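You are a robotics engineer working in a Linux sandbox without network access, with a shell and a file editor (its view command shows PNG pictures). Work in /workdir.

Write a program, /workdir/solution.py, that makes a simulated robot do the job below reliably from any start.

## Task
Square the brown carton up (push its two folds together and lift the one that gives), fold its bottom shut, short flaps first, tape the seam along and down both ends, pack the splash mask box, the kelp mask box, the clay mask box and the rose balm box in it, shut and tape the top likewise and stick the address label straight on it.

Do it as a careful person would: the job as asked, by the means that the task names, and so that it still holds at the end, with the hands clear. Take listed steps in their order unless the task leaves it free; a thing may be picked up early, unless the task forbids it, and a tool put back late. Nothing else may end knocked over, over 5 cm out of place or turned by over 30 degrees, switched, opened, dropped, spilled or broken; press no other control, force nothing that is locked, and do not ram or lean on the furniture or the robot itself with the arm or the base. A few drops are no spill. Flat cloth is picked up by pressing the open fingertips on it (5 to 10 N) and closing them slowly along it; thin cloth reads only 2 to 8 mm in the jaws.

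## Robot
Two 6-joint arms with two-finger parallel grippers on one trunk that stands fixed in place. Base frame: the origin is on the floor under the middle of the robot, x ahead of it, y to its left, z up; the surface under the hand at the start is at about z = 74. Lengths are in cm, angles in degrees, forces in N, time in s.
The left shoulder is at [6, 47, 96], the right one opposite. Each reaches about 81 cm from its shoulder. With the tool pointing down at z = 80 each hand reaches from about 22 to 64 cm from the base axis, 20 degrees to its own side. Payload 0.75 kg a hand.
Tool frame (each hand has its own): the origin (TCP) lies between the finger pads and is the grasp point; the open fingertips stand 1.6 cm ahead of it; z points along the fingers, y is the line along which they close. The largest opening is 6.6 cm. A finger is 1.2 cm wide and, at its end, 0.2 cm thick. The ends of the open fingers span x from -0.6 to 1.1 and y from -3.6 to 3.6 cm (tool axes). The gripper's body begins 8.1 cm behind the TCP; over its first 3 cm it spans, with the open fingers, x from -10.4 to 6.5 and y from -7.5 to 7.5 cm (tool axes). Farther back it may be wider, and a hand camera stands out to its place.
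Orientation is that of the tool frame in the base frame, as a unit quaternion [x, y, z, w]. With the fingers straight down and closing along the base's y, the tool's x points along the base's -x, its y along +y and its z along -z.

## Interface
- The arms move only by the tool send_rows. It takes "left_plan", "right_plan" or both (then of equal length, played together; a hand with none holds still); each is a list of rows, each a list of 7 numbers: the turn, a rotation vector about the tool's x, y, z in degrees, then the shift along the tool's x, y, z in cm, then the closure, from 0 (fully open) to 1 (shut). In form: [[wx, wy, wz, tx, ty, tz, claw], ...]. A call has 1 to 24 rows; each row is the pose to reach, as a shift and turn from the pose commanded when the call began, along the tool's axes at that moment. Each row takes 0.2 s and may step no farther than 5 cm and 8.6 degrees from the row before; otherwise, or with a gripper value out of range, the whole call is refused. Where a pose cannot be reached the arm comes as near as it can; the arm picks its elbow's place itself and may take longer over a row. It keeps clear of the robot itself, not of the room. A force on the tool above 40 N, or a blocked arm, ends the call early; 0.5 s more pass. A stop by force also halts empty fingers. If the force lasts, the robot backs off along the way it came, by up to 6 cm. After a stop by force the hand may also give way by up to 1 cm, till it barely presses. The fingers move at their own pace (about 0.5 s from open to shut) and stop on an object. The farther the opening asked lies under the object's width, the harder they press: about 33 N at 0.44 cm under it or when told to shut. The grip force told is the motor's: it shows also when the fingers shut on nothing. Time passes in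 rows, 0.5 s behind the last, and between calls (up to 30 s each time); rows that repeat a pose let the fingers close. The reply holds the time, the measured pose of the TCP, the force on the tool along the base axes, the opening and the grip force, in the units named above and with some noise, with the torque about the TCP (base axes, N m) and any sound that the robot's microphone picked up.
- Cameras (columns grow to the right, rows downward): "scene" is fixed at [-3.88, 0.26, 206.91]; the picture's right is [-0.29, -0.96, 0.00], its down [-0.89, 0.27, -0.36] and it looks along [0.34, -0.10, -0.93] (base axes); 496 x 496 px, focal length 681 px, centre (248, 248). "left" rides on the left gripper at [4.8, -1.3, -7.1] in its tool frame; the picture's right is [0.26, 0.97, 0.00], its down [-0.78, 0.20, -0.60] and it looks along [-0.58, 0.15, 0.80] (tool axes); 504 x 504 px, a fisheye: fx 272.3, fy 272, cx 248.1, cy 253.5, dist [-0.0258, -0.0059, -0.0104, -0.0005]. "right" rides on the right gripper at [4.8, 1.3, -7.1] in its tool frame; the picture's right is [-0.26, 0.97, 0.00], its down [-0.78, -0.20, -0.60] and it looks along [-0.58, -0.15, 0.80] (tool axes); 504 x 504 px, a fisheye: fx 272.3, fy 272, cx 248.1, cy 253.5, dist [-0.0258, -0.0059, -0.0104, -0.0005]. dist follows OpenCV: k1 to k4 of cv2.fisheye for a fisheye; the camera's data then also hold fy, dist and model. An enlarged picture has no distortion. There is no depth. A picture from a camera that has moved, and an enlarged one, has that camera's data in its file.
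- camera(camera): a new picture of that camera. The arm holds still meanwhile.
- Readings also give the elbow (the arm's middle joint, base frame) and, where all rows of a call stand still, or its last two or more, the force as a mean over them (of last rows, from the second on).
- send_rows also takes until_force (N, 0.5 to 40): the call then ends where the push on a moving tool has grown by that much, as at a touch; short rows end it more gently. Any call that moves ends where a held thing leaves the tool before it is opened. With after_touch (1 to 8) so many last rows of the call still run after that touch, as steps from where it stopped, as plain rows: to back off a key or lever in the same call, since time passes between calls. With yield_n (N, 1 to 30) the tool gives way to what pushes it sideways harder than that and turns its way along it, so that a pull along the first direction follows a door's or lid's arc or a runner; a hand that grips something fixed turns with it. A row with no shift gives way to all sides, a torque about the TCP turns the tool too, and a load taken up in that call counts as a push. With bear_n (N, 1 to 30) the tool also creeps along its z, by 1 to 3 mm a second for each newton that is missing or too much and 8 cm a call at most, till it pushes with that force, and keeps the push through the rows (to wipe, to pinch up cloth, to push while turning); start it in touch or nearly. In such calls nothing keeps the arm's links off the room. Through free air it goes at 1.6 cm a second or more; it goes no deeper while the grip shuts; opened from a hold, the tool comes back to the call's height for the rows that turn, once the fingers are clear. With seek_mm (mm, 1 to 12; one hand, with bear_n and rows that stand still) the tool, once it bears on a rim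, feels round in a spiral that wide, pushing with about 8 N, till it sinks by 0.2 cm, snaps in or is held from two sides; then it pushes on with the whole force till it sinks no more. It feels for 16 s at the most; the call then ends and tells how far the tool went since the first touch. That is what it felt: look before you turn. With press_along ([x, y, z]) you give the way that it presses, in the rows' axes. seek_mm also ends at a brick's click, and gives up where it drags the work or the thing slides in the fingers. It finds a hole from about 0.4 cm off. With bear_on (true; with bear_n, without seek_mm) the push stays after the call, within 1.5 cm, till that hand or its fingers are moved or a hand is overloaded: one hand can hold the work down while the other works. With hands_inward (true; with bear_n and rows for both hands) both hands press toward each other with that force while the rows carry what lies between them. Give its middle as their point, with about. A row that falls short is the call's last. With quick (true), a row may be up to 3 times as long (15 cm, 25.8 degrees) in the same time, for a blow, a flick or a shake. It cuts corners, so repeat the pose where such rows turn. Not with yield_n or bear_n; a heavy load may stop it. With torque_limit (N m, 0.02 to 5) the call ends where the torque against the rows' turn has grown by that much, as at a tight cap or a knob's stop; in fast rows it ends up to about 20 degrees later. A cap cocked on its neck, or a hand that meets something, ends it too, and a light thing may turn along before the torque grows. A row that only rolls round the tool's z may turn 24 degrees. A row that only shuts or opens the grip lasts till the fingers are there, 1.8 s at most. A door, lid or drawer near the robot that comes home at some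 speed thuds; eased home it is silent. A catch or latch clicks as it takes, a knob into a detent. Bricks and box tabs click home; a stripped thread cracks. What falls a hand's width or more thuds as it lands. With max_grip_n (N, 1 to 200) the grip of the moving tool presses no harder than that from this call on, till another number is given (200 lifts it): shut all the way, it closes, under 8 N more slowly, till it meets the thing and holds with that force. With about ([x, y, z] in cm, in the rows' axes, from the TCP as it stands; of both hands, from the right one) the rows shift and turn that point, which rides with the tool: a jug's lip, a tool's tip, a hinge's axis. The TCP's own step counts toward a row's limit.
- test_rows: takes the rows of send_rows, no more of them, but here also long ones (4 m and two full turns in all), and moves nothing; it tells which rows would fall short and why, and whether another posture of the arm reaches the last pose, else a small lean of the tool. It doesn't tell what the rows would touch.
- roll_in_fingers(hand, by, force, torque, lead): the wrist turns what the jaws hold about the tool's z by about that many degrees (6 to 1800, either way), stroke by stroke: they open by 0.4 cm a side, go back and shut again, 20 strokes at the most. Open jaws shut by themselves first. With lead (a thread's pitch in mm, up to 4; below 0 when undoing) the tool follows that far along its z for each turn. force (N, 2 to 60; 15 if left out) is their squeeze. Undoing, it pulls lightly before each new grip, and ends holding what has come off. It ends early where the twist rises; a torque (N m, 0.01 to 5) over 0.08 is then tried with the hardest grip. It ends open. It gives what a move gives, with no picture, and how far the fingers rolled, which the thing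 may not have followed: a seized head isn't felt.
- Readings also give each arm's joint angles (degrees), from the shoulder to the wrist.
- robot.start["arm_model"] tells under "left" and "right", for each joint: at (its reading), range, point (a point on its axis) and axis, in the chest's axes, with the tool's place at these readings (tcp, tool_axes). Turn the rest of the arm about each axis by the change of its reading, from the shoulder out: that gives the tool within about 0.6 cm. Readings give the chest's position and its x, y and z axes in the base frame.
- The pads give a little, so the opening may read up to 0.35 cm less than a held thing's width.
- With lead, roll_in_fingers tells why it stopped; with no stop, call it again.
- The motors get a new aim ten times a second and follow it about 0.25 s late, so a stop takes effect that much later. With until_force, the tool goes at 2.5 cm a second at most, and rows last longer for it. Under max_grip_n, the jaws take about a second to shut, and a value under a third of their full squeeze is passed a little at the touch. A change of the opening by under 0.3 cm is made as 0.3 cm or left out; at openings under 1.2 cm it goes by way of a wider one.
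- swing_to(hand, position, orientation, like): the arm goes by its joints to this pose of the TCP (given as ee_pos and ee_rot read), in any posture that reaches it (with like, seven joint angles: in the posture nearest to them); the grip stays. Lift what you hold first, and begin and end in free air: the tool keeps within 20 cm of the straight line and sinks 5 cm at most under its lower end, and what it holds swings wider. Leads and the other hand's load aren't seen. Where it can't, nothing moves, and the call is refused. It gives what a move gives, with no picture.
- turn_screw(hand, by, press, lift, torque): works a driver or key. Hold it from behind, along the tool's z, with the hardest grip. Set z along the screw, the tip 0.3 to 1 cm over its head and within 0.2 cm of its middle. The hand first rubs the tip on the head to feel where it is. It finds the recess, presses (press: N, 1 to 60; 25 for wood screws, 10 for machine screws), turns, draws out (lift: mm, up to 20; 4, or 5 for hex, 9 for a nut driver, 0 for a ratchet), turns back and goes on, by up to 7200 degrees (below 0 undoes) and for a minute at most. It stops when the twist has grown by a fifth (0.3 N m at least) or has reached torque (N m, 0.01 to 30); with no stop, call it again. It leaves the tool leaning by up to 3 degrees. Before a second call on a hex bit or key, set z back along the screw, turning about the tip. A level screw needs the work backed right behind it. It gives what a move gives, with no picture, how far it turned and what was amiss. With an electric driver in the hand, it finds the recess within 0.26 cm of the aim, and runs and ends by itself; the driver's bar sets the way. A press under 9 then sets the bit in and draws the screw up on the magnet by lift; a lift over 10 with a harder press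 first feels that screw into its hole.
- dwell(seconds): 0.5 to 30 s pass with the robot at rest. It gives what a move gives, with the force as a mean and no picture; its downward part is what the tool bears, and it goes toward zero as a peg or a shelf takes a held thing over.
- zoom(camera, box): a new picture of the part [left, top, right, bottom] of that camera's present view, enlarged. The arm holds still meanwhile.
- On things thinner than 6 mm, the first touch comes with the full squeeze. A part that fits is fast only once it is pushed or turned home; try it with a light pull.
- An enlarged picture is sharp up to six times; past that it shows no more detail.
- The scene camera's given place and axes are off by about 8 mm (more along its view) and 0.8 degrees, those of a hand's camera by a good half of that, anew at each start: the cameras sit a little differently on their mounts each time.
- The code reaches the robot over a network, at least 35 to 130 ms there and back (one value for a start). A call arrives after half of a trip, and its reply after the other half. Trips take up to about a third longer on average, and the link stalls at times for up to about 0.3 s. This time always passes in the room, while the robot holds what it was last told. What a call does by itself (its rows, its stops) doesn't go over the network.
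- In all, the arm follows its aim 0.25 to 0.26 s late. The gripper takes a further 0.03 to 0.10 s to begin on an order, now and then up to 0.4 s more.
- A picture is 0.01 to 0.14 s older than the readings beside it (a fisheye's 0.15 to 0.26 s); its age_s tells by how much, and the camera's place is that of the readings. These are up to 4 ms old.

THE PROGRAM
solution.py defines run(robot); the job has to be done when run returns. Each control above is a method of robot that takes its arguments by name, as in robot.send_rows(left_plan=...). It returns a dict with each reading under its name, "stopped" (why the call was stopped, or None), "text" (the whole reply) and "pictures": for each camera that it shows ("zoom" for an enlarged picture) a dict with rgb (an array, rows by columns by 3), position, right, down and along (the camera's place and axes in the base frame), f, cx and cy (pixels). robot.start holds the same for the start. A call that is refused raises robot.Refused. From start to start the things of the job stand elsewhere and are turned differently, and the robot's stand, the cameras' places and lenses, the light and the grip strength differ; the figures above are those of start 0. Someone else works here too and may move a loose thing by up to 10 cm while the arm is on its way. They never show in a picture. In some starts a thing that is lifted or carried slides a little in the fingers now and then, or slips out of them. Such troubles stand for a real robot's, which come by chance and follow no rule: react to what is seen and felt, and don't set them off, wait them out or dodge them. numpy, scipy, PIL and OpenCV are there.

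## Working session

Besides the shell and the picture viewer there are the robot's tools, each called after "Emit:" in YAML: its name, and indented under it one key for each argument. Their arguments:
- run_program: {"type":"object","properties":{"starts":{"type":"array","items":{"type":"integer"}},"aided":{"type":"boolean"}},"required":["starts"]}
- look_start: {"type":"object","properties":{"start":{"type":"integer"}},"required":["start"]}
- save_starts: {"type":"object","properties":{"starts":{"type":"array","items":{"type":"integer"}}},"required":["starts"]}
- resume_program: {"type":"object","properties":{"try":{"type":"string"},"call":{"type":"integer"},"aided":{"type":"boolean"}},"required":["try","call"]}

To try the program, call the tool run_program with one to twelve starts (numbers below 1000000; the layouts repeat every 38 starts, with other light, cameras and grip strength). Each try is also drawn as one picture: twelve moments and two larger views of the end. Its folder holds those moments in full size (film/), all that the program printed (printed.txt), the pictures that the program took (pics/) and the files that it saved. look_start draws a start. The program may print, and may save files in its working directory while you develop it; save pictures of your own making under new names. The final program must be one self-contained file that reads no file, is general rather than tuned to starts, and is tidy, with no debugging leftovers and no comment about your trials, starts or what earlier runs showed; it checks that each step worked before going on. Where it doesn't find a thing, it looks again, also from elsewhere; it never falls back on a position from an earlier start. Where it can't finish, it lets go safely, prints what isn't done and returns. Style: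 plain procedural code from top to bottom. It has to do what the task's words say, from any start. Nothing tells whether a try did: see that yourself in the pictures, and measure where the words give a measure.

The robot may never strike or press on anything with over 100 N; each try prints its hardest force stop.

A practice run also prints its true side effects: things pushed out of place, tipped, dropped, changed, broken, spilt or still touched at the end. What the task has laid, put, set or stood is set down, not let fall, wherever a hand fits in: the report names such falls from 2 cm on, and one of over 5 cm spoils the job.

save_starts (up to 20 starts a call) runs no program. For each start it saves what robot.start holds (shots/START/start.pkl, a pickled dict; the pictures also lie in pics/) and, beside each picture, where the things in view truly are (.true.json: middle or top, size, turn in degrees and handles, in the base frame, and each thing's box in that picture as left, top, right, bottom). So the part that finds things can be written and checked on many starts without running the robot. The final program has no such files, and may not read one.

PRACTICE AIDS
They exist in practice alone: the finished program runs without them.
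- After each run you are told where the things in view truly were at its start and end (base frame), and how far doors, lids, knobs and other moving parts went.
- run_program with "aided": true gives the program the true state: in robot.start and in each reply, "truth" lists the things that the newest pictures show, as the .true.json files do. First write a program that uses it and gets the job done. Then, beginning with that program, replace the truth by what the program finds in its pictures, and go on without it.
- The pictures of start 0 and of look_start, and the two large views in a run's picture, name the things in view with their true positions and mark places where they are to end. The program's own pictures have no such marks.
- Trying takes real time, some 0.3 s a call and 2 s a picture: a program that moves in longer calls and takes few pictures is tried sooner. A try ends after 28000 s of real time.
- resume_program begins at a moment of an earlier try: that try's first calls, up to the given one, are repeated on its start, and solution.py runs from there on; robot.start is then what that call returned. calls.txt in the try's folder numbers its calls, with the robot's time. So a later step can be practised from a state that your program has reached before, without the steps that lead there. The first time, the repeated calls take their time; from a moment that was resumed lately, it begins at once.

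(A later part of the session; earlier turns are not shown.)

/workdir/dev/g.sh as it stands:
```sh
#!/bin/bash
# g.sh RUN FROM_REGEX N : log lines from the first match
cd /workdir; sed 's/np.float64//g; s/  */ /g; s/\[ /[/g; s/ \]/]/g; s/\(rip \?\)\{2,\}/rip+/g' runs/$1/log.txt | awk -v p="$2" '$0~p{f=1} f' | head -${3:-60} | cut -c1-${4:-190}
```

Emit:
run_program:
  starts: [33,6,28,1,22,9]
  aided: true

```text
start 33: the program ran to its end; ended at 396 s after 243 calls; force stops 0; side effects: none; picture: runs/112_start33/film.png
truly, at the start (base frame, cm): brown carton middle [44.0, -7.3, 74.2], turned -86.0 degrees; splash mask box middle [50.3, 15.5, 76.3], turned -161.0 degrees; brown carton inside top [39.1, -7.7, 81.8], turned -86.0 degrees; kelp mask box middle [64.4, 13.4, 75.8], turned -83.0 degrees; clay mask box middle [41.5, 32.4, 76.3], turned 180.0 degrees; rose balm box middle [33.0, 33.5, 75.6], turned -70.0 degrees; address label middle [57.1, 31.6, 81.5], turned -95.0 degrees; brown carton left bottom flap middle [34.8, -4.5, 74.8], turned to 0.0 degrees (shut 90.0, open 0.0); brown carton front bottom flap middle [34.7, -8.0, 74.2], turned to 0.0 degrees (shut 90.0, open 0.0); brown carton left wall middle [43.8, -3.8, 74.8], turned to 2.0 degrees (shut 90.0, open 0.0); brown carton back bottom flap middle [35.9, -23.0, 75.1], turned to 0.0 degrees (shut 90.0, open 0.0); brown carton left top flap middle [52.7, -3.1, 74.8], turned to 0.0 degrees (shut 90.0, open 0.0); brown carton back wall middle [45.2, -22.3, 75.1], turned to 178.0 degrees (shut 90.0, open 0.0); brown carton front top flap middle [53.4, -6.6, 74.2], turned to 0.0 degrees (shut 90.0, open 0.0); brown carton back top flap middle [54.6, -21.5, 75.1], turned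 to 0.0 degrees (shut 90.0, open 0.0); label feeder middle [59.7, 31.4, 77.7], turned -95.0 degrees
truly, at the end (base frame, cm): brown carton middle [44.8, -2.2, 74.2], turned -84.0 degrees; splash mask box middle [61.0, 18.9, 76.3], turned -179.0 degrees; kelp mask box middle [69.0, 8.6, 75.8], turned -84.0 degrees; clay mask box middle [41.5, 32.4, 76.3], turned 180.0 degrees; rose balm box middle [33.0, 33.5, 75.6], turned -70.0 degrees; address label middle [57.1, 31.6, 81.5], turned -95.0 degrees; pink massage stone middle [48.2, 56.8, 78.5], turned -90.0 degrees; small pink bowl middle [38.2, 51.7, 75.8], turned -90.0 degrees; white clay brush middle [54.5, 56.7, 81.0], turned -90.0 degrees; jade face roller middle [60.1, 56.8, 80.8], turned -90.0 degrees; drying stand middle [53.7, 56.7, 75.5], turned -90.0 degrees; red tape gun middle [49.2, -41.9, 76.9], turned 10.0 degrees
truly, parts that move: brown carton left bottom flap turns from 90 (shut) to 0 (open) degrees: 0 at the start, 0 to 0 on the way, -0 at the end; brown carton front bottom flap turns from 90 (shut) to 0 (open) degrees: 0 at the start, 0 to 0.1 on the way, 0.1 at the end; brown carton left wall turns from 90 (shut) to 0 (open) degrees: 2 at the start, 2 to 135 on the way, 92.6 at the end; brown carton back bottom flap turns from 90 (shut) to 0 (open) degrees: 0 at the start, 0 to 0 on the way, 0 at the end; brown carton left top flap turns from 90 (shut) to 0 (open) degrees: 0 at the start, 0 to 0.9 on the way, 0.9 at the end; brown carton back wall turns from 90 (shut) to 0 (open) degrees: 178 at the start, 45 to 178 on the way, 87.4 at the end; brown carton front top flap turns from 90 (shut) to 0 (open) degrees: 0 at the start, 0 to 0.1 on the way, 0.1 at the end; brown carton back top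 flap turns from 90 (shut) to 0 (open) degrees: 0 at the start, 0 to 0 on the way, 0 at the end
SAVED s0 193.5
SAVED s1 199.2
SAVED s2 388.5
The carton is packed, taped and labelled.

start 6: the program ran to its end; ended at 503 s after 318 calls; force stops 0; side effects: none; picture: runs/112_start6/film.png
truly, at the start (base frame, cm): splash mask box middle [36.6, -7.2, 76.3], turned 5.0 degrees; brown carton inside top [37.7, -25.1, 81.8], turned -94.0 degrees; kelp mask box middle [57.2, -4.6, 75.8], turned -158.0 degrees; clay mask box middle [45.6, 10.6, 76.3], turned -65.0 degrees; rose balm box middle [31.8, 4.8, 75.6], turned -165.0 degrees; address label middle [55.2, 11.3, 81.5], turned -89.0 degrees; brown carton back bottom flap middle [32.2, -39.7, 75.1], turned to 0.0 degrees (shut 90.0, open 0.0); brown carton back wall middle [41.5, -40.4, 75.1], turned to 178.0 degrees (shut 90.0, open 0.0); brown carton front bottom flap middle [33.3, -24.8, 74.2], turned to 0.0 degrees (shut 90.0, open 0.0); brown carton left bottom flap middle [33.9, -21.3, 74.8], turned to 0.0 degrees (shut 90.0, open 0.0); brown carton left wall middle [42.9, -22.0, 74.8], turned to 2.0 degrees (shut 90.0, open 0.0); brown carton back top flap middle [50.9, -41.1, 75.1], turned to 0.0 degrees (shut 90.0, open 0.0); brown carton front top flap middle [52.0, -26.2, 74.2], turned to 0.0 degrees (shut 90.0, open 0.0); brown carton left top flap middle [51.8, -22.6, 74.8], turned to 0.0 degrees (shut 90.0, open 0.0); bamboo tray middle [42.7, 55.2, 75.5], turned -90.0 degrees; white clay brush middle [49.5, 36.7, 81.0], turned -90.0 degrees
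truly, at the end (base frame, cm): brown carton middle [38.6, -21.8, 74.2], turned -93.0 degrees; splash mask box middle [30.0, -58.3, 76.3], turned 180.0 degrees; brown carton inside top [33.6, -21.5, 81.8], turned -93.0 degrees; kelp mask box middle [62.1, -50.6, 75.8], turned -90.0 degrees; clay mask box middle [25.7, 16.8, 76.3], turned 90.0 degrees; rose balm box middle [24.1, -68.7, 75.6], turned -90.0 degrees; address label middle [55.2, 11.3, 81.5], turned -89.0 degrees; red tape gun middle [44.5, -64.2, 76.9], turned 27.0 degrees; bamboo tray middle [42.7, 55.2, 75.5], turned -90.0 degrees; kelp oil vial middle [29.7, 39.2, 76.8], turned -90.0 degrees; brown carton right bottom flap middle [29.1, -32.2, 81.8], turned to 0.0 degrees (shut 90.0, open 0.0); brown carton right wall middle [38.0, -32.6, 81.9], turned to 92.6 degrees (shut 90.0, open 0.0); white clay brush middle [49.5, 36.7, 81.0], turned -90.0 degrees; pink massage stone middle [43.2, 36.8, 78.5], turned -90.0 degrees; brown carton right top flap middle [47.0, -33.0, 81.8], turned to 0.0 degrees (shut 90.0, open 0.0); jade face roller middle [55.1, 36.8, 80.8], turned -90.0 degrees
truly, parts that move: brown carton back bottom flap turns from 90 (shut) to 0 (open) degrees: 0 at the start, 0 to 0 on the way, 0 at the end; brown carton back wall turns from 90 (shut) to 0 (open) degrees: 178 at the start, 45 to 178 on the way, 87.4 at the end; brown carton front bottom flap turns from 90 (shut) to 0 (open) degrees: 0 at the start, 0 to 0.1 on the way, 0.1 at the end; brown carton left bottom flap turns from 90 (shut) to 0 (open) degrees: 0 at the start, 0 to 0 on the way, -0 at the end; brown carton left wall turns from 90 (shut) to 0 (open) degrees: 2 at the start, 2 to 135 on the way, 92.6 at the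 end; brown carton back top flap turns from 90 (shut) to 0 (open) degrees: 0 at the start, 0 to 0 on the way, 0 at the end; brown carton front top flap turns from 90 (shut) to 0 (open) degrees: 0 at the start, 0 to 0.1 on the way, 0.1 at the end; brown carton left top flap turns from 90 (shut) to 0 (open) degrees: 0 at the start, 0 to 0 on the way, -0 at the end
SAVED s0 190.6
SAVED s1 198.7
SAVED s2 495.4
The carton is packed, taped and labelled.

start 28: the program ran to its end; ended at 459 s after 314 calls; force stops 0; side effects: none; picture: runs/112_start28/film.png
truly, at the start (base frame, cm): brown carton middle [43.8, -16.1, 74.2], turned -103.0 degrees; splash mask box middle [38.8, 26.4, 76.3], turned 170.0 degrees; brown carton inside top [39.0, -15.0, 81.8], turned -103.0 degrees; kelp mask box middle [56.6, 6.5, 75.8], turned -168.0 degrees; clay mask box middle [41.1, 13.8, 76.3], turned 165.0 degrees; rose balm box middle [41.3, 2.9, 75.6], turned -127.0 degrees; address label middle [53.1, 20.0, 81.5], turned -91.0 degrees; brown carton front bottom flap middle [34.7, -14.0, 74.2], turned to 0.0 degrees (shut 90.0, open 0.0); brown carton back bottom flap middle [31.3, -28.7, 75.1], turned to 0.0 degrees (shut 90.0, open 0.0); brown carton left bottom flap middle [35.8, -10.7, 74.8], turned to 0.0 degrees (shut 90.0, open 0.0); brown carton back wall middle [40.5, -30.7, 75.1], turned to 178.0 degrees (shut 90.0, open 0.0); brown carton left wall middle [44.6, -12.7, 74.8], turned to 2.0 degrees (shut 90.0, open 0.0); brown carton front top flap middle [53.0, -18.2, 74.2], turned to 0.0 degrees (shut 90.0, open 0.0); brown carton left top flap middle [53.4, -14.7, 74.8], turned to 0.0 degrees (shut 90.0, open 0.0); brown carton back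 top flap middle [49.6, -32.8, 75.1], turned to 0.0 degrees (shut 90.0, open 0.0); label feeder middle [55.7, 19.9, 77.7], turned -91.0 degrees
truly, at the end (base frame, cm): brown carton middle [43.5, -17.7, 74.2], turned -102.0 degrees; splash mask box middle [35.8, 26.4, 76.3], turned 170.0 degrees; kelp mask box middle [61.0, -34.3, 75.8], turned -89.0 degrees; clay mask box middle [30.5, 19.2, 76.3], turned 60.0 degrees; rose balm box middle [29.4, -54.7, 75.6], turned 89.0 degrees; address label middle [53.1, 20.0, 81.5], turned -91.0 degrees; brown carton right wall middle [41.1, -28.3, 81.9], turned to 92.6 degrees (shut 90.0, open 0.0); brown carton right bottom flap middle [32.3, -26.3, 81.8], turned to 0.0 degrees (shut 90.0, open 0.0); drying stand middle [53.7, 46.7, 75.5], turned -90.0 degrees; red tape gun middle [56.0, -51.3, 76.9], turned 6.0 degrees; brown carton right top flap middle [49.9, -30.2, 81.8], turned to 0.1 degrees (shut 90.0, open 0.0)
truly, parts that move: brown carton front bottom flap turns from 90 (shut) to 0 (open) degrees: 0 at the start, 0 to 0.1 on the way, 0.1 at the end; brown carton back bottom flap turns from 90 (shut) to 0 (open) degrees: 0 at the start, 0 to 0 on the way, 0 at the end; brown carton left bottom flap turns from 90 (shut) to 0 (open) degrees: 0 at the start, 0 to 0 on the way, -0 at the end; brown carton back wall turns from 90 (shut) to 0 (open) degrees: 178 at the start, 45 to 178 on the way, 87.4 at the end; brown carton left wall turns from 90 (shut) to 0 (open) degrees: 2 at the start, 2 to 135 on the way, 92.6 at the end; brown carton front top flap turns from 90 (shut) to 0 (open) degrees: 0 at the start, 0 to 0.1 on the way, 0.1 at the end; brown carton left top flap turns from 90 (shut) to 0 (open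) degrees: 0 at the start, 0 to 0 on the way, -0 at the end; brown carton back top flap turns from 90 (shut) to 0 (open) degrees: 0 at the start, 0 to 0 on the way, 0 at the end
SAVED s0 190.1
SAVED s1 197.5
SAVED s2 451.9
The carton is packed, taped and labelled.

start 1: the program ran to its end; ended at 449 s after 295 calls; force stops 0; side effects: none; picture: runs/112_start1/film.png
truly, at the start (base frame, cm): brown carton middle [47.4, -12.4, 74.2], turned -111.0 degrees; splash mask box middle [33.6, 20.8, 76.3], turned 95.0 degrees; brown carton inside top [42.7, -10.6, 81.8], turned -111.0 degrees; kelp mask box middle [55.0, 8.2, 75.8], turned 1.0 degrees; clay mask box middle [42.9, 31.2, 76.3], turned 88.0 degrees; rose balm box middle [53.0, 18.3, 75.6], turned -179.0 degrees; address label middle [66.1, 20.7, 81.5], turned -90.0 degrees; brown carton left bottom flap middle [40.2, -5.9, 74.8], turned to 0.0 degrees (shut 90.0, open 0.0); brown carton front bottom flap middle [38.6, -9.0, 74.2], turned to 0.0 degrees (shut 90.0, open 0.0); brown carton left wall middle [48.6, -9.1, 74.8], turned to 2.0 degrees (shut 90.0, open 0.0); brown carton back bottom flap middle [33.2, -23.0, 75.1], turned to 0.0 degrees (shut 90.0, open 0.0); brown carton back wall middle [42.0, -26.4, 75.1], turned to 178.0 degrees (shut 90.0, open 0.0); brown carton left top flap middle [57.0, -12.4, 74.8], turned to 0.0 degrees (shut 90.0, open 0.0); brown carton front top flap middle [56.1, -15.8, 74.2], turned to 0.0 degrees (shut 90.0, open 0.0); small pink bowl middle [38.2, 46.7, 75.8], turned -90.0 degrees; brown carton back top flap middle [50.7, -29.7, 75.1], turned to 0.0 degrees (shut 90.0, open 0.0)
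truly, at the end (base frame, cm): brown carton middle [44.4, -8.5, 74.2], turned -111.0 degrees; splash mask box middle [30.5, 29.8, 76.3], turned 90.0 degrees; kelp mask box middle [55.9, 34.4, 75.8], turned 0.0 degrees; clay mask box middle [42.9, 31.2, 76.3], turned 88.0 degrees; rose balm box middle [50.1, 20.9, 75.6], turned 31.0 degrees; address label middle [66.1, 20.7, 81.5], turned -90.0 degrees; kelp oil vial middle [34.7, 54.2, 76.8], turned -90.0 degrees; pink massage stone middle [48.2, 51.8, 78.5], turned -90.0 degrees; white clay brush middle [54.5, 51.7, 81.0], turned -90.0 degrees; small pink bowl middle [38.2, 46.7, 75.8], turned -90.0 degrees; red tape gun middle [51.7, -53.3, 76.9], turned 20.0 degrees; jade face roller middle [60.1, 51.8, 80.8], turned -90.0 degrees; drying stand middle [53.7, 51.7, 75.5], turned -90.0 degrees; bamboo tray middle [47.7, 70.2, 75.5], turned -90.0 degrees
truly, parts that move: brown carton left bottom flap turns from 90 (shut) to 0 (open) degrees: 0 at the start, 0 to 0 on the way, 0 at the end; brown carton front bottom flap turns from 90 (shut) to 0 (open) degrees: 0 at the start, 0 to 0.1 on the way, 0.1 at the end; brown carton left wall turns from 90 (shut) to 0 (open) degrees: 2 at the start, 2 to 135 on the way, 92.6 at the end; brown carton back bottom flap turns from 90 (shut) to 0 (open) degrees: 0 at the start, 0 to 0 on the way, 0 at the end; brown carton back wall turns from 90 (shut) to 0 (open) degrees: 178 at the start, 45 to 178 on the way, 87.4 at the end; brown carton left top flap turns from 90 (shut) to 0 (open) degrees: 0 at the start, 0 to 0 on the way, 0 at the end; brown carton front top flap turns from 90 (shut) to 0 (open) degrees: 0 at the start, 0 to 0.1 on the way, 0.1 at the end; brown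 carton back top flap turns from 90 (shut) to 0 (open) degrees: 0 at the start, 0 to 0 on the way, 0 at the end
SAVED s0 191.5
SAVED s1 198.2
SAVED s2 442.2
The carton is packed, taped and labelled.

start 22: the program ran to its end; ended at 543 s after 337 calls; force stops 0; side effects: none; picture: runs/112_start22/film.png
truly, at the start (base frame, cm): splash mask box middle [40.7, -0.2, 76.3], turned 0.0 degrees; brown carton inside top [50.7, -18.6, 81.8], turned -96.0 degrees; kelp mask box middle [57.7, -0.2, 75.8], turned 0.0 degrees; clay mask box middle [44.3, 8.6, 76.3], turned -63.0 degrees; rose balm box middle [34.2, 19.0, 75.6], turned -24.0 degrees; address label middle [57.7, 12.8, 81.5], turned -90.0 degrees; brown carton front bottom flap middle [46.3, -18.1, 74.2], turned to 0.0 degrees (shut 90.0, open 0.0); brown carton back bottom flap middle [44.8, -33.0, 75.1], turned to 0.0 degrees (shut 90.0, open 0.0); brown carton left bottom flap middle [47.0, -14.7, 74.8], turned to 0.0 degrees (shut 90.0, open 0.0); brown carton back wall middle [54.1, -34.0, 75.1], turned to 178.0 degrees (shut 90.0, open 0.0); brown carton left wall middle [55.9, -15.5, 74.8], turned to 2.0 degrees (shut 90.0, open 0.0); brown carton front top flap middle [64.9, -20.0, 74.2], turned to 0.0 degrees (shut 90.0, open 0.0); brown carton back top flap middle [63.5, -34.9, 75.1], turned to 0.0 degrees (shut 90.0, open 0.0); brown carton left top flap middle [64.9, -16.4, 74.8], turned to 0.0 degrees (shut 90.0, open 0.0); small pink bowl middle [38.2, 36.7, 75.8], turned -90.0 degrees; label feeder middle [60.3, 12.7, 77.7], turned -90.0 degrees
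truly, at the end (base frame, cm): brown carton middle [43.7, -17.7, 74.2], turned -91.0 degrees; splash mask box middle [29.0, -51.1, 76.3], turned -91.0 degrees; kelp mask box middle [62.2, -53.9, 75.8], turned -88.0 degrees; clay mask box middle [48.7, 23.7, 76.3], turned 90.0 degrees; rose balm box middle [32.3, 20.7, 75.6], turned -91.0 degrees; address label middle [57.7, 12.8, 81.5], turned -90.0 degrees; red tape gun middle [48.5, -59.5, 76.9], turned 9.0 degrees; brown carton right bottom flap middle [34.5, -28.3, 81.8], turned to 0.0 degrees (shut 90.0, open 0.0); small pink bowl middle [38.2, 36.7, 75.8], turned -90.0 degrees; brown carton right wall middle [43.4, -28.5, 81.9], turned to 92.6 degrees (shut 90.0, open 0.0); jade face roller middle [60.1, 41.8, 80.8], turned -90.0 degrees; drying stand middle [53.7, 41.7, 75.5], turned -90.0 degrees; brown carton right top flap middle [52.4, -28.7, 81.8], turned to 0.0 degrees (shut 90.0, open 0.0); brown carton back bottom flap middle [34.3, -16.8, 89.5], turned to 0.0 degrees (shut 90.0, open 0.0)
truly, parts that move: brown carton front bottom flap turns from 90 (shut) to 0 (open) degrees: 0 at the start, 0 to 0.1 on the way, 0.1 at the end; brown carton back bottom flap turns from 90 (shut) to 0 (open) degrees: 0 at the start, 0 to 0 on the way, 0 at the end; brown carton left bottom flap turns from 90 (shut) to 0 (open) degrees: 0 at the start, 0 to 0 on the way, 0 at the end; brown carton back wall turns from 90 (shut) to 0 (open) degrees: 178 at the start, 45 to 178 on the way, 87.4 at the end; brown carton left wall turns from 90 (shut) to 0 (open) degrees: 2 at the start, 2 to 135 on the way, 92.6 at the end; brown carton front top flap turns from 90 (shut) to 0 (open) degrees: 0 at the start, 0 to 0.1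 on the way, 0.1 at the end; brown carton back top flap turns from 90 (shut) to 0 (open) degrees: 0 at the start, 0 to 0 on the way, 0 at the end; brown carton left top flap turns from 90 (shut) to 0 (open) degrees: 0 at the start, 0 to 0 on the way, 0 at the end
SAVED s0 199.4
SAVED s1 206.2
Trouble: the splash mask box slipped out of the fingers.
SAVED s2 535.5
The carton is packed, taped and labelled.

start 9: the program ran to its end; ended at 685 s after 378 calls; force stops 0; side effects: none; picture: runs/112_start9/film.png
truly, at the start (base frame, cm): brown carton middle [45.2, -33.2, 74.2], turned -79.0 degrees; splash mask box middle [36.7, -11.5, 76.3], turned -5.0 degrees; brown carton inside top [40.3, -34.1, 81.8], turned -79.0 degrees; kelp mask box middle [58.1, -8.1, 75.8], turned 170.0 degrees; clay mask box middle [42.9, 2.9, 76.3], turned -45.0 degrees; rose balm box middle [32.9, 10.0, 75.6], turned -100.0 degrees; address label middle [54.6, 7.0, 81.5], turned -96.0 degrees; brown carton back bottom flap middle [38.8, -49.7, 75.1], turned to 0.0 degrees (shut 90.0, open 0.0); brown carton back wall middle [48.0, -47.9, 75.1], turned to 178.0 degrees (shut 90.0, open 0.0); small pink bowl middle [38.2, 26.7, 75.8], turned -90.0 degrees; brown carton front bottom flap middle [36.0, -34.9, 74.2], turned to 0.0 degrees (shut 90.0, open 0.0); label feeder middle [57.2, 6.7, 77.7], turned -96.0 degrees; brown carton left bottom flap middle [35.7, -31.4, 74.8], turned to 0.0 degrees (shut 90.0, open 0.0); brown carton left wall middle [44.5, -29.7, 74.8], turned to 2.0 degrees (shut 90.0, open 0.0); brown carton back top flap middle [57.2, -46.2, 75.1], turned to 0.0 degrees (shut 90.0, open 0.0); brown carton front top flap middle [54.4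, -31.4, 74.2], turned to 0.0 degrees (shut 90.0, open 0.0)
truly, at the end (base frame, cm): brown carton middle [40.0, -33.3, 85.3], turned -49.0 degrees; splash mask box middle [28.9, -63.1, 76.3], turned 90.0 degrees; kelp mask box middle [32.1, -79.3, 75.8], turned 0.0 degrees; clay mask box middle [60.7, -10.8, 76.3], turned -60.0 degrees; rose balm box middle [29.2, -47.9, 75.6], turned 91.0 degrees; address label middle [54.6, 7.0, 81.5], turned -96.0 degrees; brown carton right bottom flap middle [28.6, -33.9, 96.5], turned to 0.1 degrees (shut 90.0, open 0.0); brown carton front bottom flap middle [32.8, -39.3, 85.3], turned to 1.3 degrees (shut 90.0, open 0.0); brown carton right wall middle [35.4, -28.0, 96.5], turned to 93.8 degrees (shut 90.0, open 0.0); brown carton right top flap middle [42.2, -22.1, 96.5], turned to 0.0 degrees (shut 90.0, open 0.0); brown carton back bottom flap middle [22.9, -27.9, 85.3], turned to 1.5 degrees (shut 90.0, open 0.0); brown carton front top flap middle [47.0, -27.1, 85.3], turned to 0.3 degrees (shut 90.0, open 0.0); brown carton back wall middle [29.9, -21.7, 85.3], turned to 86.2 degrees (shut 90.0, open 0.0); brown carton left bottom flap middle [27.7, -32.8, 74.2], turned to 1.0 degrees (shut 90.0, open 0.0); red tape gun middle [57.5, -71.3, 76.9], turned -9.0 degrees
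truly, parts that move: brown carton back bottom flap turns from 90 (shut) to 0 (open) degrees: 0 at the start, 0 to 1.5 on the way, 1.5 at the end; brown carton back wall turns from 90 (shut) to 0 (open) degrees: 178 at the start, 45 to 178 on the way, 86.2 at the end; brown carton front bottom flap turns from 90 (shut) to 0 (open) degrees: 0 at the start, 0 to 1.3 on the way, 1.3 at the end; brown carton left bottom flap turns from 90 (shut) to 0 (open) degrees: 0 at the start, 0 to 1 on the way, 1 at the end; brown carton left wall turns from 90 (shut) to 0 (open) degrees: 2 at the start, 2 to 135 on the way, 93.8 at the end; brown carton back top flap turns from 90 (shut) to 0 (open) degrees: 0 at the start, 0 to 0 on the way, 0 at the end; brown carton front top flap turns from 90 (shut) to 0 (open) degrees: 0 at the start, 0 to 0.3 on the way, 0.3 at the end; brown carton left top flap turns from 90 (shut) to 0 (open) degrees: 0 at the start, 0 to 1.1 on the way, 1.1 at the end
SAVED s0 198.7
SAVED s1 206.3
Trouble: the carton does not look as it should.
Trouble: the carton does not look as it should.
Trouble: the carton does not look as it should.
Trouble: the carton does not look as it should.
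Not done: square the carton up, fold its bottom shut, tape the bottom, turn the carton over, pack the boxes, fold the top shut, tape the top, stick the label on.
```

```bash
cd /workdir; for r in 112_start33 112_start6 112_start28 112_start1 112_start22; do echo $r; grep -E "^(level|lifted|lift fails|bears)" runs/$r/log.txt | sed 's/  */ /g' | cut -c1-150; done; echo; dev/g.sh 112_start9 '^level' 50
```

```text
112_start33
level [-0.01 -0.42] out [ 0.16 -0.58] most 19.6 2 1.77
lifted [-0.18 -0.18 -0.13 -0.08 -0.07 -0.04 0.14 0.02 -0.19 -0.16 -0.1 ]
bears t344.3 r tip[47.41 -9.4 89.59] lag[-0.13 -0.86 -1.32] r[ 1.3 -1.9 0.2] push[-0.3 3. -6. ] F[-0.8 -1.9 13.3] w1.71 q[34. 34. 73. 27. 60. 17.] 
112_start6
level [-0.04 -0.37] out [-0.15 -0.4 ] most 23.9 2 1.74
lifted [-0.13 -0.11 -0.09 -0.05 -0.07 -0.03 0.04 -0.04 -0.03 0.11 -0.19]
bears t450.8 r tip[ 38.9 -28.94 89.85] lag[-0.22 -0.88 -1.14] r[ 0.9 -1.4 -0. ] push[ 0.1 3. -6. ] F[-8. -2.9 22.4] w1.65 q[ 14. 4. 119. 33. 52. -3.] 
112_start28
level [ 0.03 -0.43] out [ 0.11 -0.53] most 16.9 2 1.76
lifted [-0.09 -0.04 -0.02 0.02 0.02 0.08 0.19 0.11 0.17 0.08 -0.32]
bears t407.7 r tip[ 42.01 -25.07 89.94] lag[-0.13 -0.88 -1.17] r[ 1.1 -0.7 -0.3] push[ 0.7 2.9 -6. ] F[-5.1 -4.2 18.6] w1.62 q[ 20. 9. 113. 31. 47. 14
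112_start1
level [ 0.19 -0.22] out [-1.17 -0.51] most 15.6 2 1.8
lift fails 2 tilts False [-8.68] 0.0
level [ 0.03 -0.37] out [-0.1 -0.3] most 15.6 2 2.26
lifted [-0.1 -0.03 0.04 0.1 0.31 0.15 0.33 0.4 0.3 0.06 -0.19]
bears t397.1 r tip[ 41.76 -15.15 90.13] lag[-0.51 -0.74 -1.24] r[ 1.3 -1.7 -0. ] push[ 1.1 2.8 -6. ] F[-2.9 -2.2 15.2] w2.09 q[ 35. 14. 105. 23. 39. 4
112_start22
level [-0.04 -0.51] out [ 0.02 -0.16] most 21.4 2 1.68
lifted [-0.26 -0.25 -0.19 -0.19 -0.16 -0.05 0.05 -0.02 -0.1 -0.05 -0.23]
bears t489.4 r tip[ 44.65 -24.59 89.82] lag[-0.22 -1.06 -1.29] r[ 1.2 -1.3 -0.2] push[ 0.1 3. -6. ] F[-6.4 -3.8 19.7] w1.65 q[ 18. 16. 103. 31. 55. 3.

level [-0.08 -0.44] out [-0.11 -0.1] most 20.6 2 1.75
lifted [-0.22 -0.21 -0.16 -0.15 -0.12 -0.07 -0.01 0.01 0.23 0.31 0.]
 t399.1 l tip[41.11 -8.83 74.34] lag[-0.21 -0.27 0.07] r[-0.1 -0.4 -0.3] push[0.7 -3.4 -5.] F[1.3 0.8 0.9] w0.0 q[52. 56. 72. 65. 20. -83.] 
 t399.1 r tip[46.03 -31.19 89.59] lag[-0.23 -0.27 -0.6] r[0.3 -1.5 -0.1] push[-0.8 3.3 -2.1] F[2.5 -1.9 7.] w1.77 q[9. 19. 97. 28. 66. -16.] 
 399.1 C[43.6, -19.9, 74.8]y-78t3 kw=92 lw=88 rw=88
bears t401.0 r tip[45.76 -29.71 89.6] lag[-0.18 -0.74 -1.17] r[0.8 -1.6 -0.1] push[-0.6 2.9 -6.] F[-1.9 -1.7 20.5] w1.63 q[11. 19. 98. 29. 65. -15.] 
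 401.0 C[43.6, -19.9, 74.7]y-78t3 kw=86 lw=94 rw=94
alone t403.0 r tip[45.75 -29.6 89.6] lag[-0.17 -0.84 -1.17] r[0.9 -1.6 -0.1] push[-0.6 2.9 -6.] F[-1.4 -1.7 21.2] w1.62 q[11. 19. 98. 30. 65. -15.] 
 403.0 C[43.6, -19.9, 74.2]y-78t0 kw=88 lw=92 rw=92
100 t404.5 r tip[45.1 -26.64 89.25] lag[-0.07 -1.28 -0.94] r[1.2 -1.7 0.3] push[-0.5 2.4 -6.] F[1.2 1.9 18.5] w1.6 q[15. 19. 98. 30. 63. -12.] 
 404.5 C[43.6, -19.9, 74.2]y-78t0 kw=77 lw=103 rw=103
115 t406.5 r tip[43.89 -23.95 86.72] lag[0.34 -0.35 0.41] r[-0.6 -0.1 0.6] push[-0.3 1.5 -5.] F[0.3 2.5 4.7] w1.72 q[19. 22. 99. 30. 60. -9.] 
 406.5 C[43.5, -22.6, 74.2]y-77t0 kw=53 lw=127 rw=127
134 t408.6 r tip[43.95 -21.45 85.31] lag[-0.59 1.11 -0.47] r[-0.9 -0.6 -0.7] push[0. 0. -4.] F[-5.7 -7.4 18.4] w1.73 q[23. 24. 98. 30. 56. -5.] 
 408.6 C[43.9, -21.8, 74.2]y-79t0 kw=45 lw=135 rw=135
TROUBLE the carton does not look as it should 478.5
 t478.5 l tip[31.83 0.37 100.36] lag[0.24 -0.11 -0.15] r[0. -0.6 -0.2] push[0. 0. 0.] F[-0.2 0.8 0.] w6.6 q[61. 27. 60. -1. 80. -14.] 
 t478.5 r tip[23.89 -34.33 99.84] lag[0.38 0.21 0.37] r[-0.7 -1.4 0.6] push[0. 0. 0.] F[0.2 0.7 0.3] w6.6 q[37. -35. 131. -2. 71. -13.] 
TROUBLE the carton does not look as it should 553.0
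 t553.0 l tip[31.86 0.09 100.63] lag[0.2 0.17 -0.42] r[-0.6 0.2 -0.2] push[0. 0. 0.] F[-1.9 1.5 -0.2] w6.6 q[61. 27. 59. 1. 81. -15.] 
 t553.0 r tip[24.18 -34.14 100.2] lag[0.1 0.02 0.] r[0.2 0.1 -0.2] push[0. 0. 0.] F[0.1 0.2 1.1] w6.6 q[35. -34. 130. 0. 72. -14.] 
TROUBLE the carton does not look as it should 606.0
 t606.0 l tip[31.99 -0.22 100.38] lag[0.08 0.48 -0.18] r[-0.4 -0.2 0.1] push[0. 0. 0.] F[-1. 1.7 -0.7] w6.6 q[61. 28. 58. -0. 81. -14.] 
 t606.0 r tip[24.14 -34.21 100.28] lag[0.14 0.09 -0.08] r[0.5 -0.4 0.1] push[0. 0. 0.] F[0.1 1.2 0.7] w6.6 q[35. -35. 130. 0. 72. -15.] 
TROUBLE the carton does not look as it should 658.3
 t658.3 l tip[31.84 -0.18 100.39] lag[0.22 0.44 -0.19] r[-0.7 0.1 -0.2] push[0. 0. 0.] F[-0.9 2.2 -0.4] w6.6 q[61. 28. 59. 0. 80. -15.] 
 t658.3 r tip[24.04 -34.09 100.4] lag[0.24 -0.03 -0.2] r[0.4 -0.6 -0.1] push[0. 0. 0.] F[0.3 0.5 1.] w6.6 q[36. -35. 130. -0. 72. -14.] 
```

View /workdir/runs/112_start9/film.png

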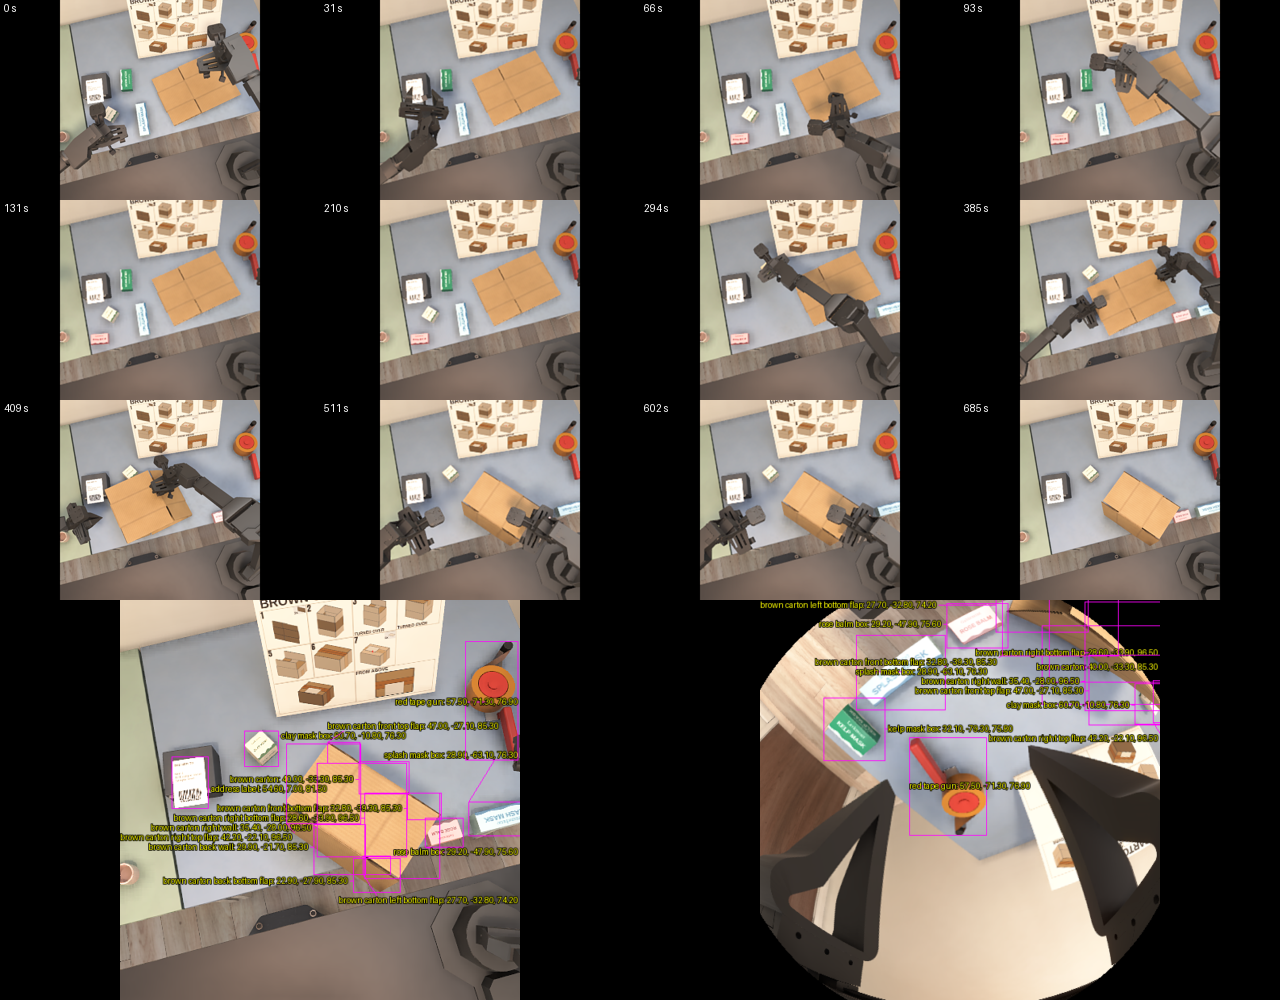

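```bash
cd /workdir; awk '{for(i=2;i<=NF;i++) if($i+0>398 && $i+0<450){print; break}}' runs/112_start9/calls.txt | head -40 | cut -c1-150; for r in 112_start33 112_start6 112_start1 112_start22; do echo $r; dev/g.sh $r '^alone' 9 170; done
```

```text
263 399.1 s send_rows
264 399.2 s camera
265 401.0 s send_rows
266 401.2 s camera
267 403.0 s send_rows
268 403.1 s camera
269 404.5 s send_rows
270 404.6 s camera
271 406.5 s send_rows
272 406.6 s camera
273 408.6 s send_rows
274 408.8 s camera
275 429.4 s dwell
276 432.8 s send_rows
277 434.6 s send_rows
278 435.7 s send_rows
279 437.9 s send_rows
280 439.1 s send_rows
281 441.4 s send_rows
282 442.6 s send_rows
283 443.7 s dwell
284 443.8 s zoom
285 444.0 s camera
286 444.1 s camera
112_start33
alone t346.2 r tip[47.37 -9.29 89.57] lag[-0.09 -0.97 -1.3] r[1.4 -1.9 0.2] push[-0.3 3. -6.] F[-0.9 -1.7 13.8] w1.71 q[34. 34. 73. 27. 60. 17.] 
 346.2 C[45.2, 0.2, 74.2]y-85t0 kw=88 lw=92 rw=92
100 t347.6 r tip[47.15 -6.89 89.33] lag[-0.09 -0.8 -1.19] r[1.3 -1.3 0.3] push[-0.2 2.5 -6.] F[-0.4 -0.7 11.2] w1.68 q[36. 37. 69. 26. 61. 20.] 
 347.6 C[45.2, 0.2, 74.2]y-85t0 kw=78 lw=102 rw=102
115 t349.5 r tip[46.58 -3.16 87.93] lag[0.15 -0.83 -0.95] r[0.8 -1.1 0.5] push[-0.1 1.5 -5.] F[-0.3 1.3 7.7] w1.68 q[40. 42. 62. 24. 62. 25.] 
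 349.5 C[44.9, -0.3, 74.2]y-85t0 kw=61 lw=119 rw=119
134 t351.6 r tip[46.51 0.04 85.33] lag[-0.14 0.01 -0.65] r[-0.2 -0.7 0.2] push[0. 0. -4.] F[-5.7 -5.8 10.8] w1.77 q[42. 49. 53. 22. 63. 29.] 
 351.6 C[45.2, -0.6, 74.2]y-84t0 kw=45 lw=135 rw=135
see 386.8 [45.37 -2.25 -83.8] corner 92.5 [0. 0. 0. 0.] 0.51
112_start6
alone t452.7 r tip[38.92 -28.77 89.86] lag[-0.24 -1.05 -1.16] r[1.1 -1.3 -0.] push[0.1 3. -6.] F[-6.8 -1.2 21.7] w1.62 q[15. 5. 119. 33. 52. -3.] 
 452.7 C[38.6, -19.5, 74.2]y-92t0 kw=87 lw=93 rw=93
100 t454.2 r tip[38.99 -26.15 89.52] lag[-0.18 -1.08 -0.95] r[1. -1. 0.3] push[0.1 2.5 -6.] F[-3.1 1.6 16.7] w1.62 q[19. 6. 117. 33. 50. 1.] 
 454.2 C[38.6, -19.5, 74.2]y-92t0 kw=77 lw=103 rw=103
115 t456.1 r tip[39.09 -22.32 88.09] lag[-0.11 -1.21 -0.69] r[0.9 -0.8 0.2] push[0.1 1.5 -5.] F[-1.2 4. 13.6] w1.59 q[25. 10. 114. 33. 47. 6.] 
 456.1 C[38.6, -19.5, 74.2]y-92t0 kw=61 lw=119 rw=119
134 t458.1 r tip[39.81 -19.92 85.6] lag[-0.64 0.44 -0.47] r[-0.4 -0.7 -0.5] push[0. 0. -4.] F[-5.4 -5.8 15.6] w1.74 q[28. 16. 112. 32. 43. 9.] 
 458.1 C[39.3, -20.6, 74.2]y-93t0 kw=45 lw=135 rw=135
see 493.6 [39.26 -21.67 -92.64] corner 92.9 [0. 0. 0. 0.] 0.57
112_start1
alone t398.9 r tip[41.77 -15.1 90.14] lag[-0.51 -0.79 -1.25] r[1.3 -1.8 -0.1] push[1.1 2.8 -6.] F[-2.3 -1.7 15.6] w2.09 q[35. 14. 105. 23. 39. 41.] 
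 398.9 C[45.3, -5.8, 74.2]y-110t0 kw=87 lw=93 rw=93
100 t400.3 r tip[42.6 -12.74 89.84] lag[-0.42 -0.73 -1.08] r[1. -1.4 -0.] push[0.9 2.3 -6.] F[-0.8 -0.1 13.] w2.09 q[37. 18. 100. 21. 40. 44.] 
 400.3 C[45.3, -5.8, 74.2]y-110t0 kw=78 lw=102 rw=102
115 t402.1 r tip[43.81 -9.14 88.53] lag[-0.29 -0.87 -0.93] r[1.2 -1.2 0.1] push[0.5 1.4 -5.] F[-0.1 2.1 10.6] w2.06 q[40. 24. 92. 19. 40. 48.] 
 402.1 C[45.3, -5.8, 74.2]y-110t0 kw=62 lw=118 rw=118
134 t404.2 r tip[45.55 -6.51 85.91] lag[-0.57 0.28 -0.6] r[0.1 -0.5 -0.2] push[0. 0. -4.] F[-5.6 -5.9 14.6] w2.2 q[41. 32. 84. 17. 42. 52.] 
 404.2 C[45.7, -6.7, 74.2]y-111t0 kw=45 lw=135 rw=135
see 440.5 [44.61 -7.75 -111.29] corner 87.9 [0. 0. 0. 0.] 0.49
112_start22
alone t491.4 r tip[44.63 -24.31 89.83] lag[-0.2 -1.34 -1.3] r[1.2 -1.4 0.2] push[0.1 3. -6.] F[-4.5 -1.1 18.7] w1.61 q[19. 16. 103. 31. 55. 3.] 
 491.4 C[43.9, -14.9, 74.2]y-91t0 kw=87 lw=93 rw=93
100 t493.0 r tip[44.66 -21.6 89.45] lag[-0.15 -1.47 -1.05] r[1.2 -1.7 0.5] push[0.1 2.5 -6.] F[-2.8 1.2 14.6] w1.57 q[22. 18. 100. 31. 53. 6.] 
 493.0 C[43.9, -14.9, 74.2]y-91t0 kw=76 lw=104 rw=104
115 t494.9 r tip[44.69 -17.83 88.07] lag[-0.07 -1.52 -0.83] r[0.6 -1.7 0.5] push[0. 1.5 -5.] F[0.4 3.5 11.] w1.57 q[27. 22. 97. 30. 51. 11.] 
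 494.9 C[43.9, -15.0, 74.2]y-91t0 kw=61 lw=119 rw=119
134 t497.2 r tip[45.3 -15.52 85.57] lag[-0.56 0.21 -0.62] r[-0.2 -1.1 -0.5] push[0. 0. -4.] F[-5.6 -5.3 14.9] w1.68 q[30. 27. 94. 29. 48. 14.] 
 497.2 C[44.4, -16.1, 74.2]y-92t0 kw=45 lw=135 rw=135
see 533.3 [44.26 -16.74 -90.67] corner 89.9 [0. 0. 0. 0.] 0.47
```

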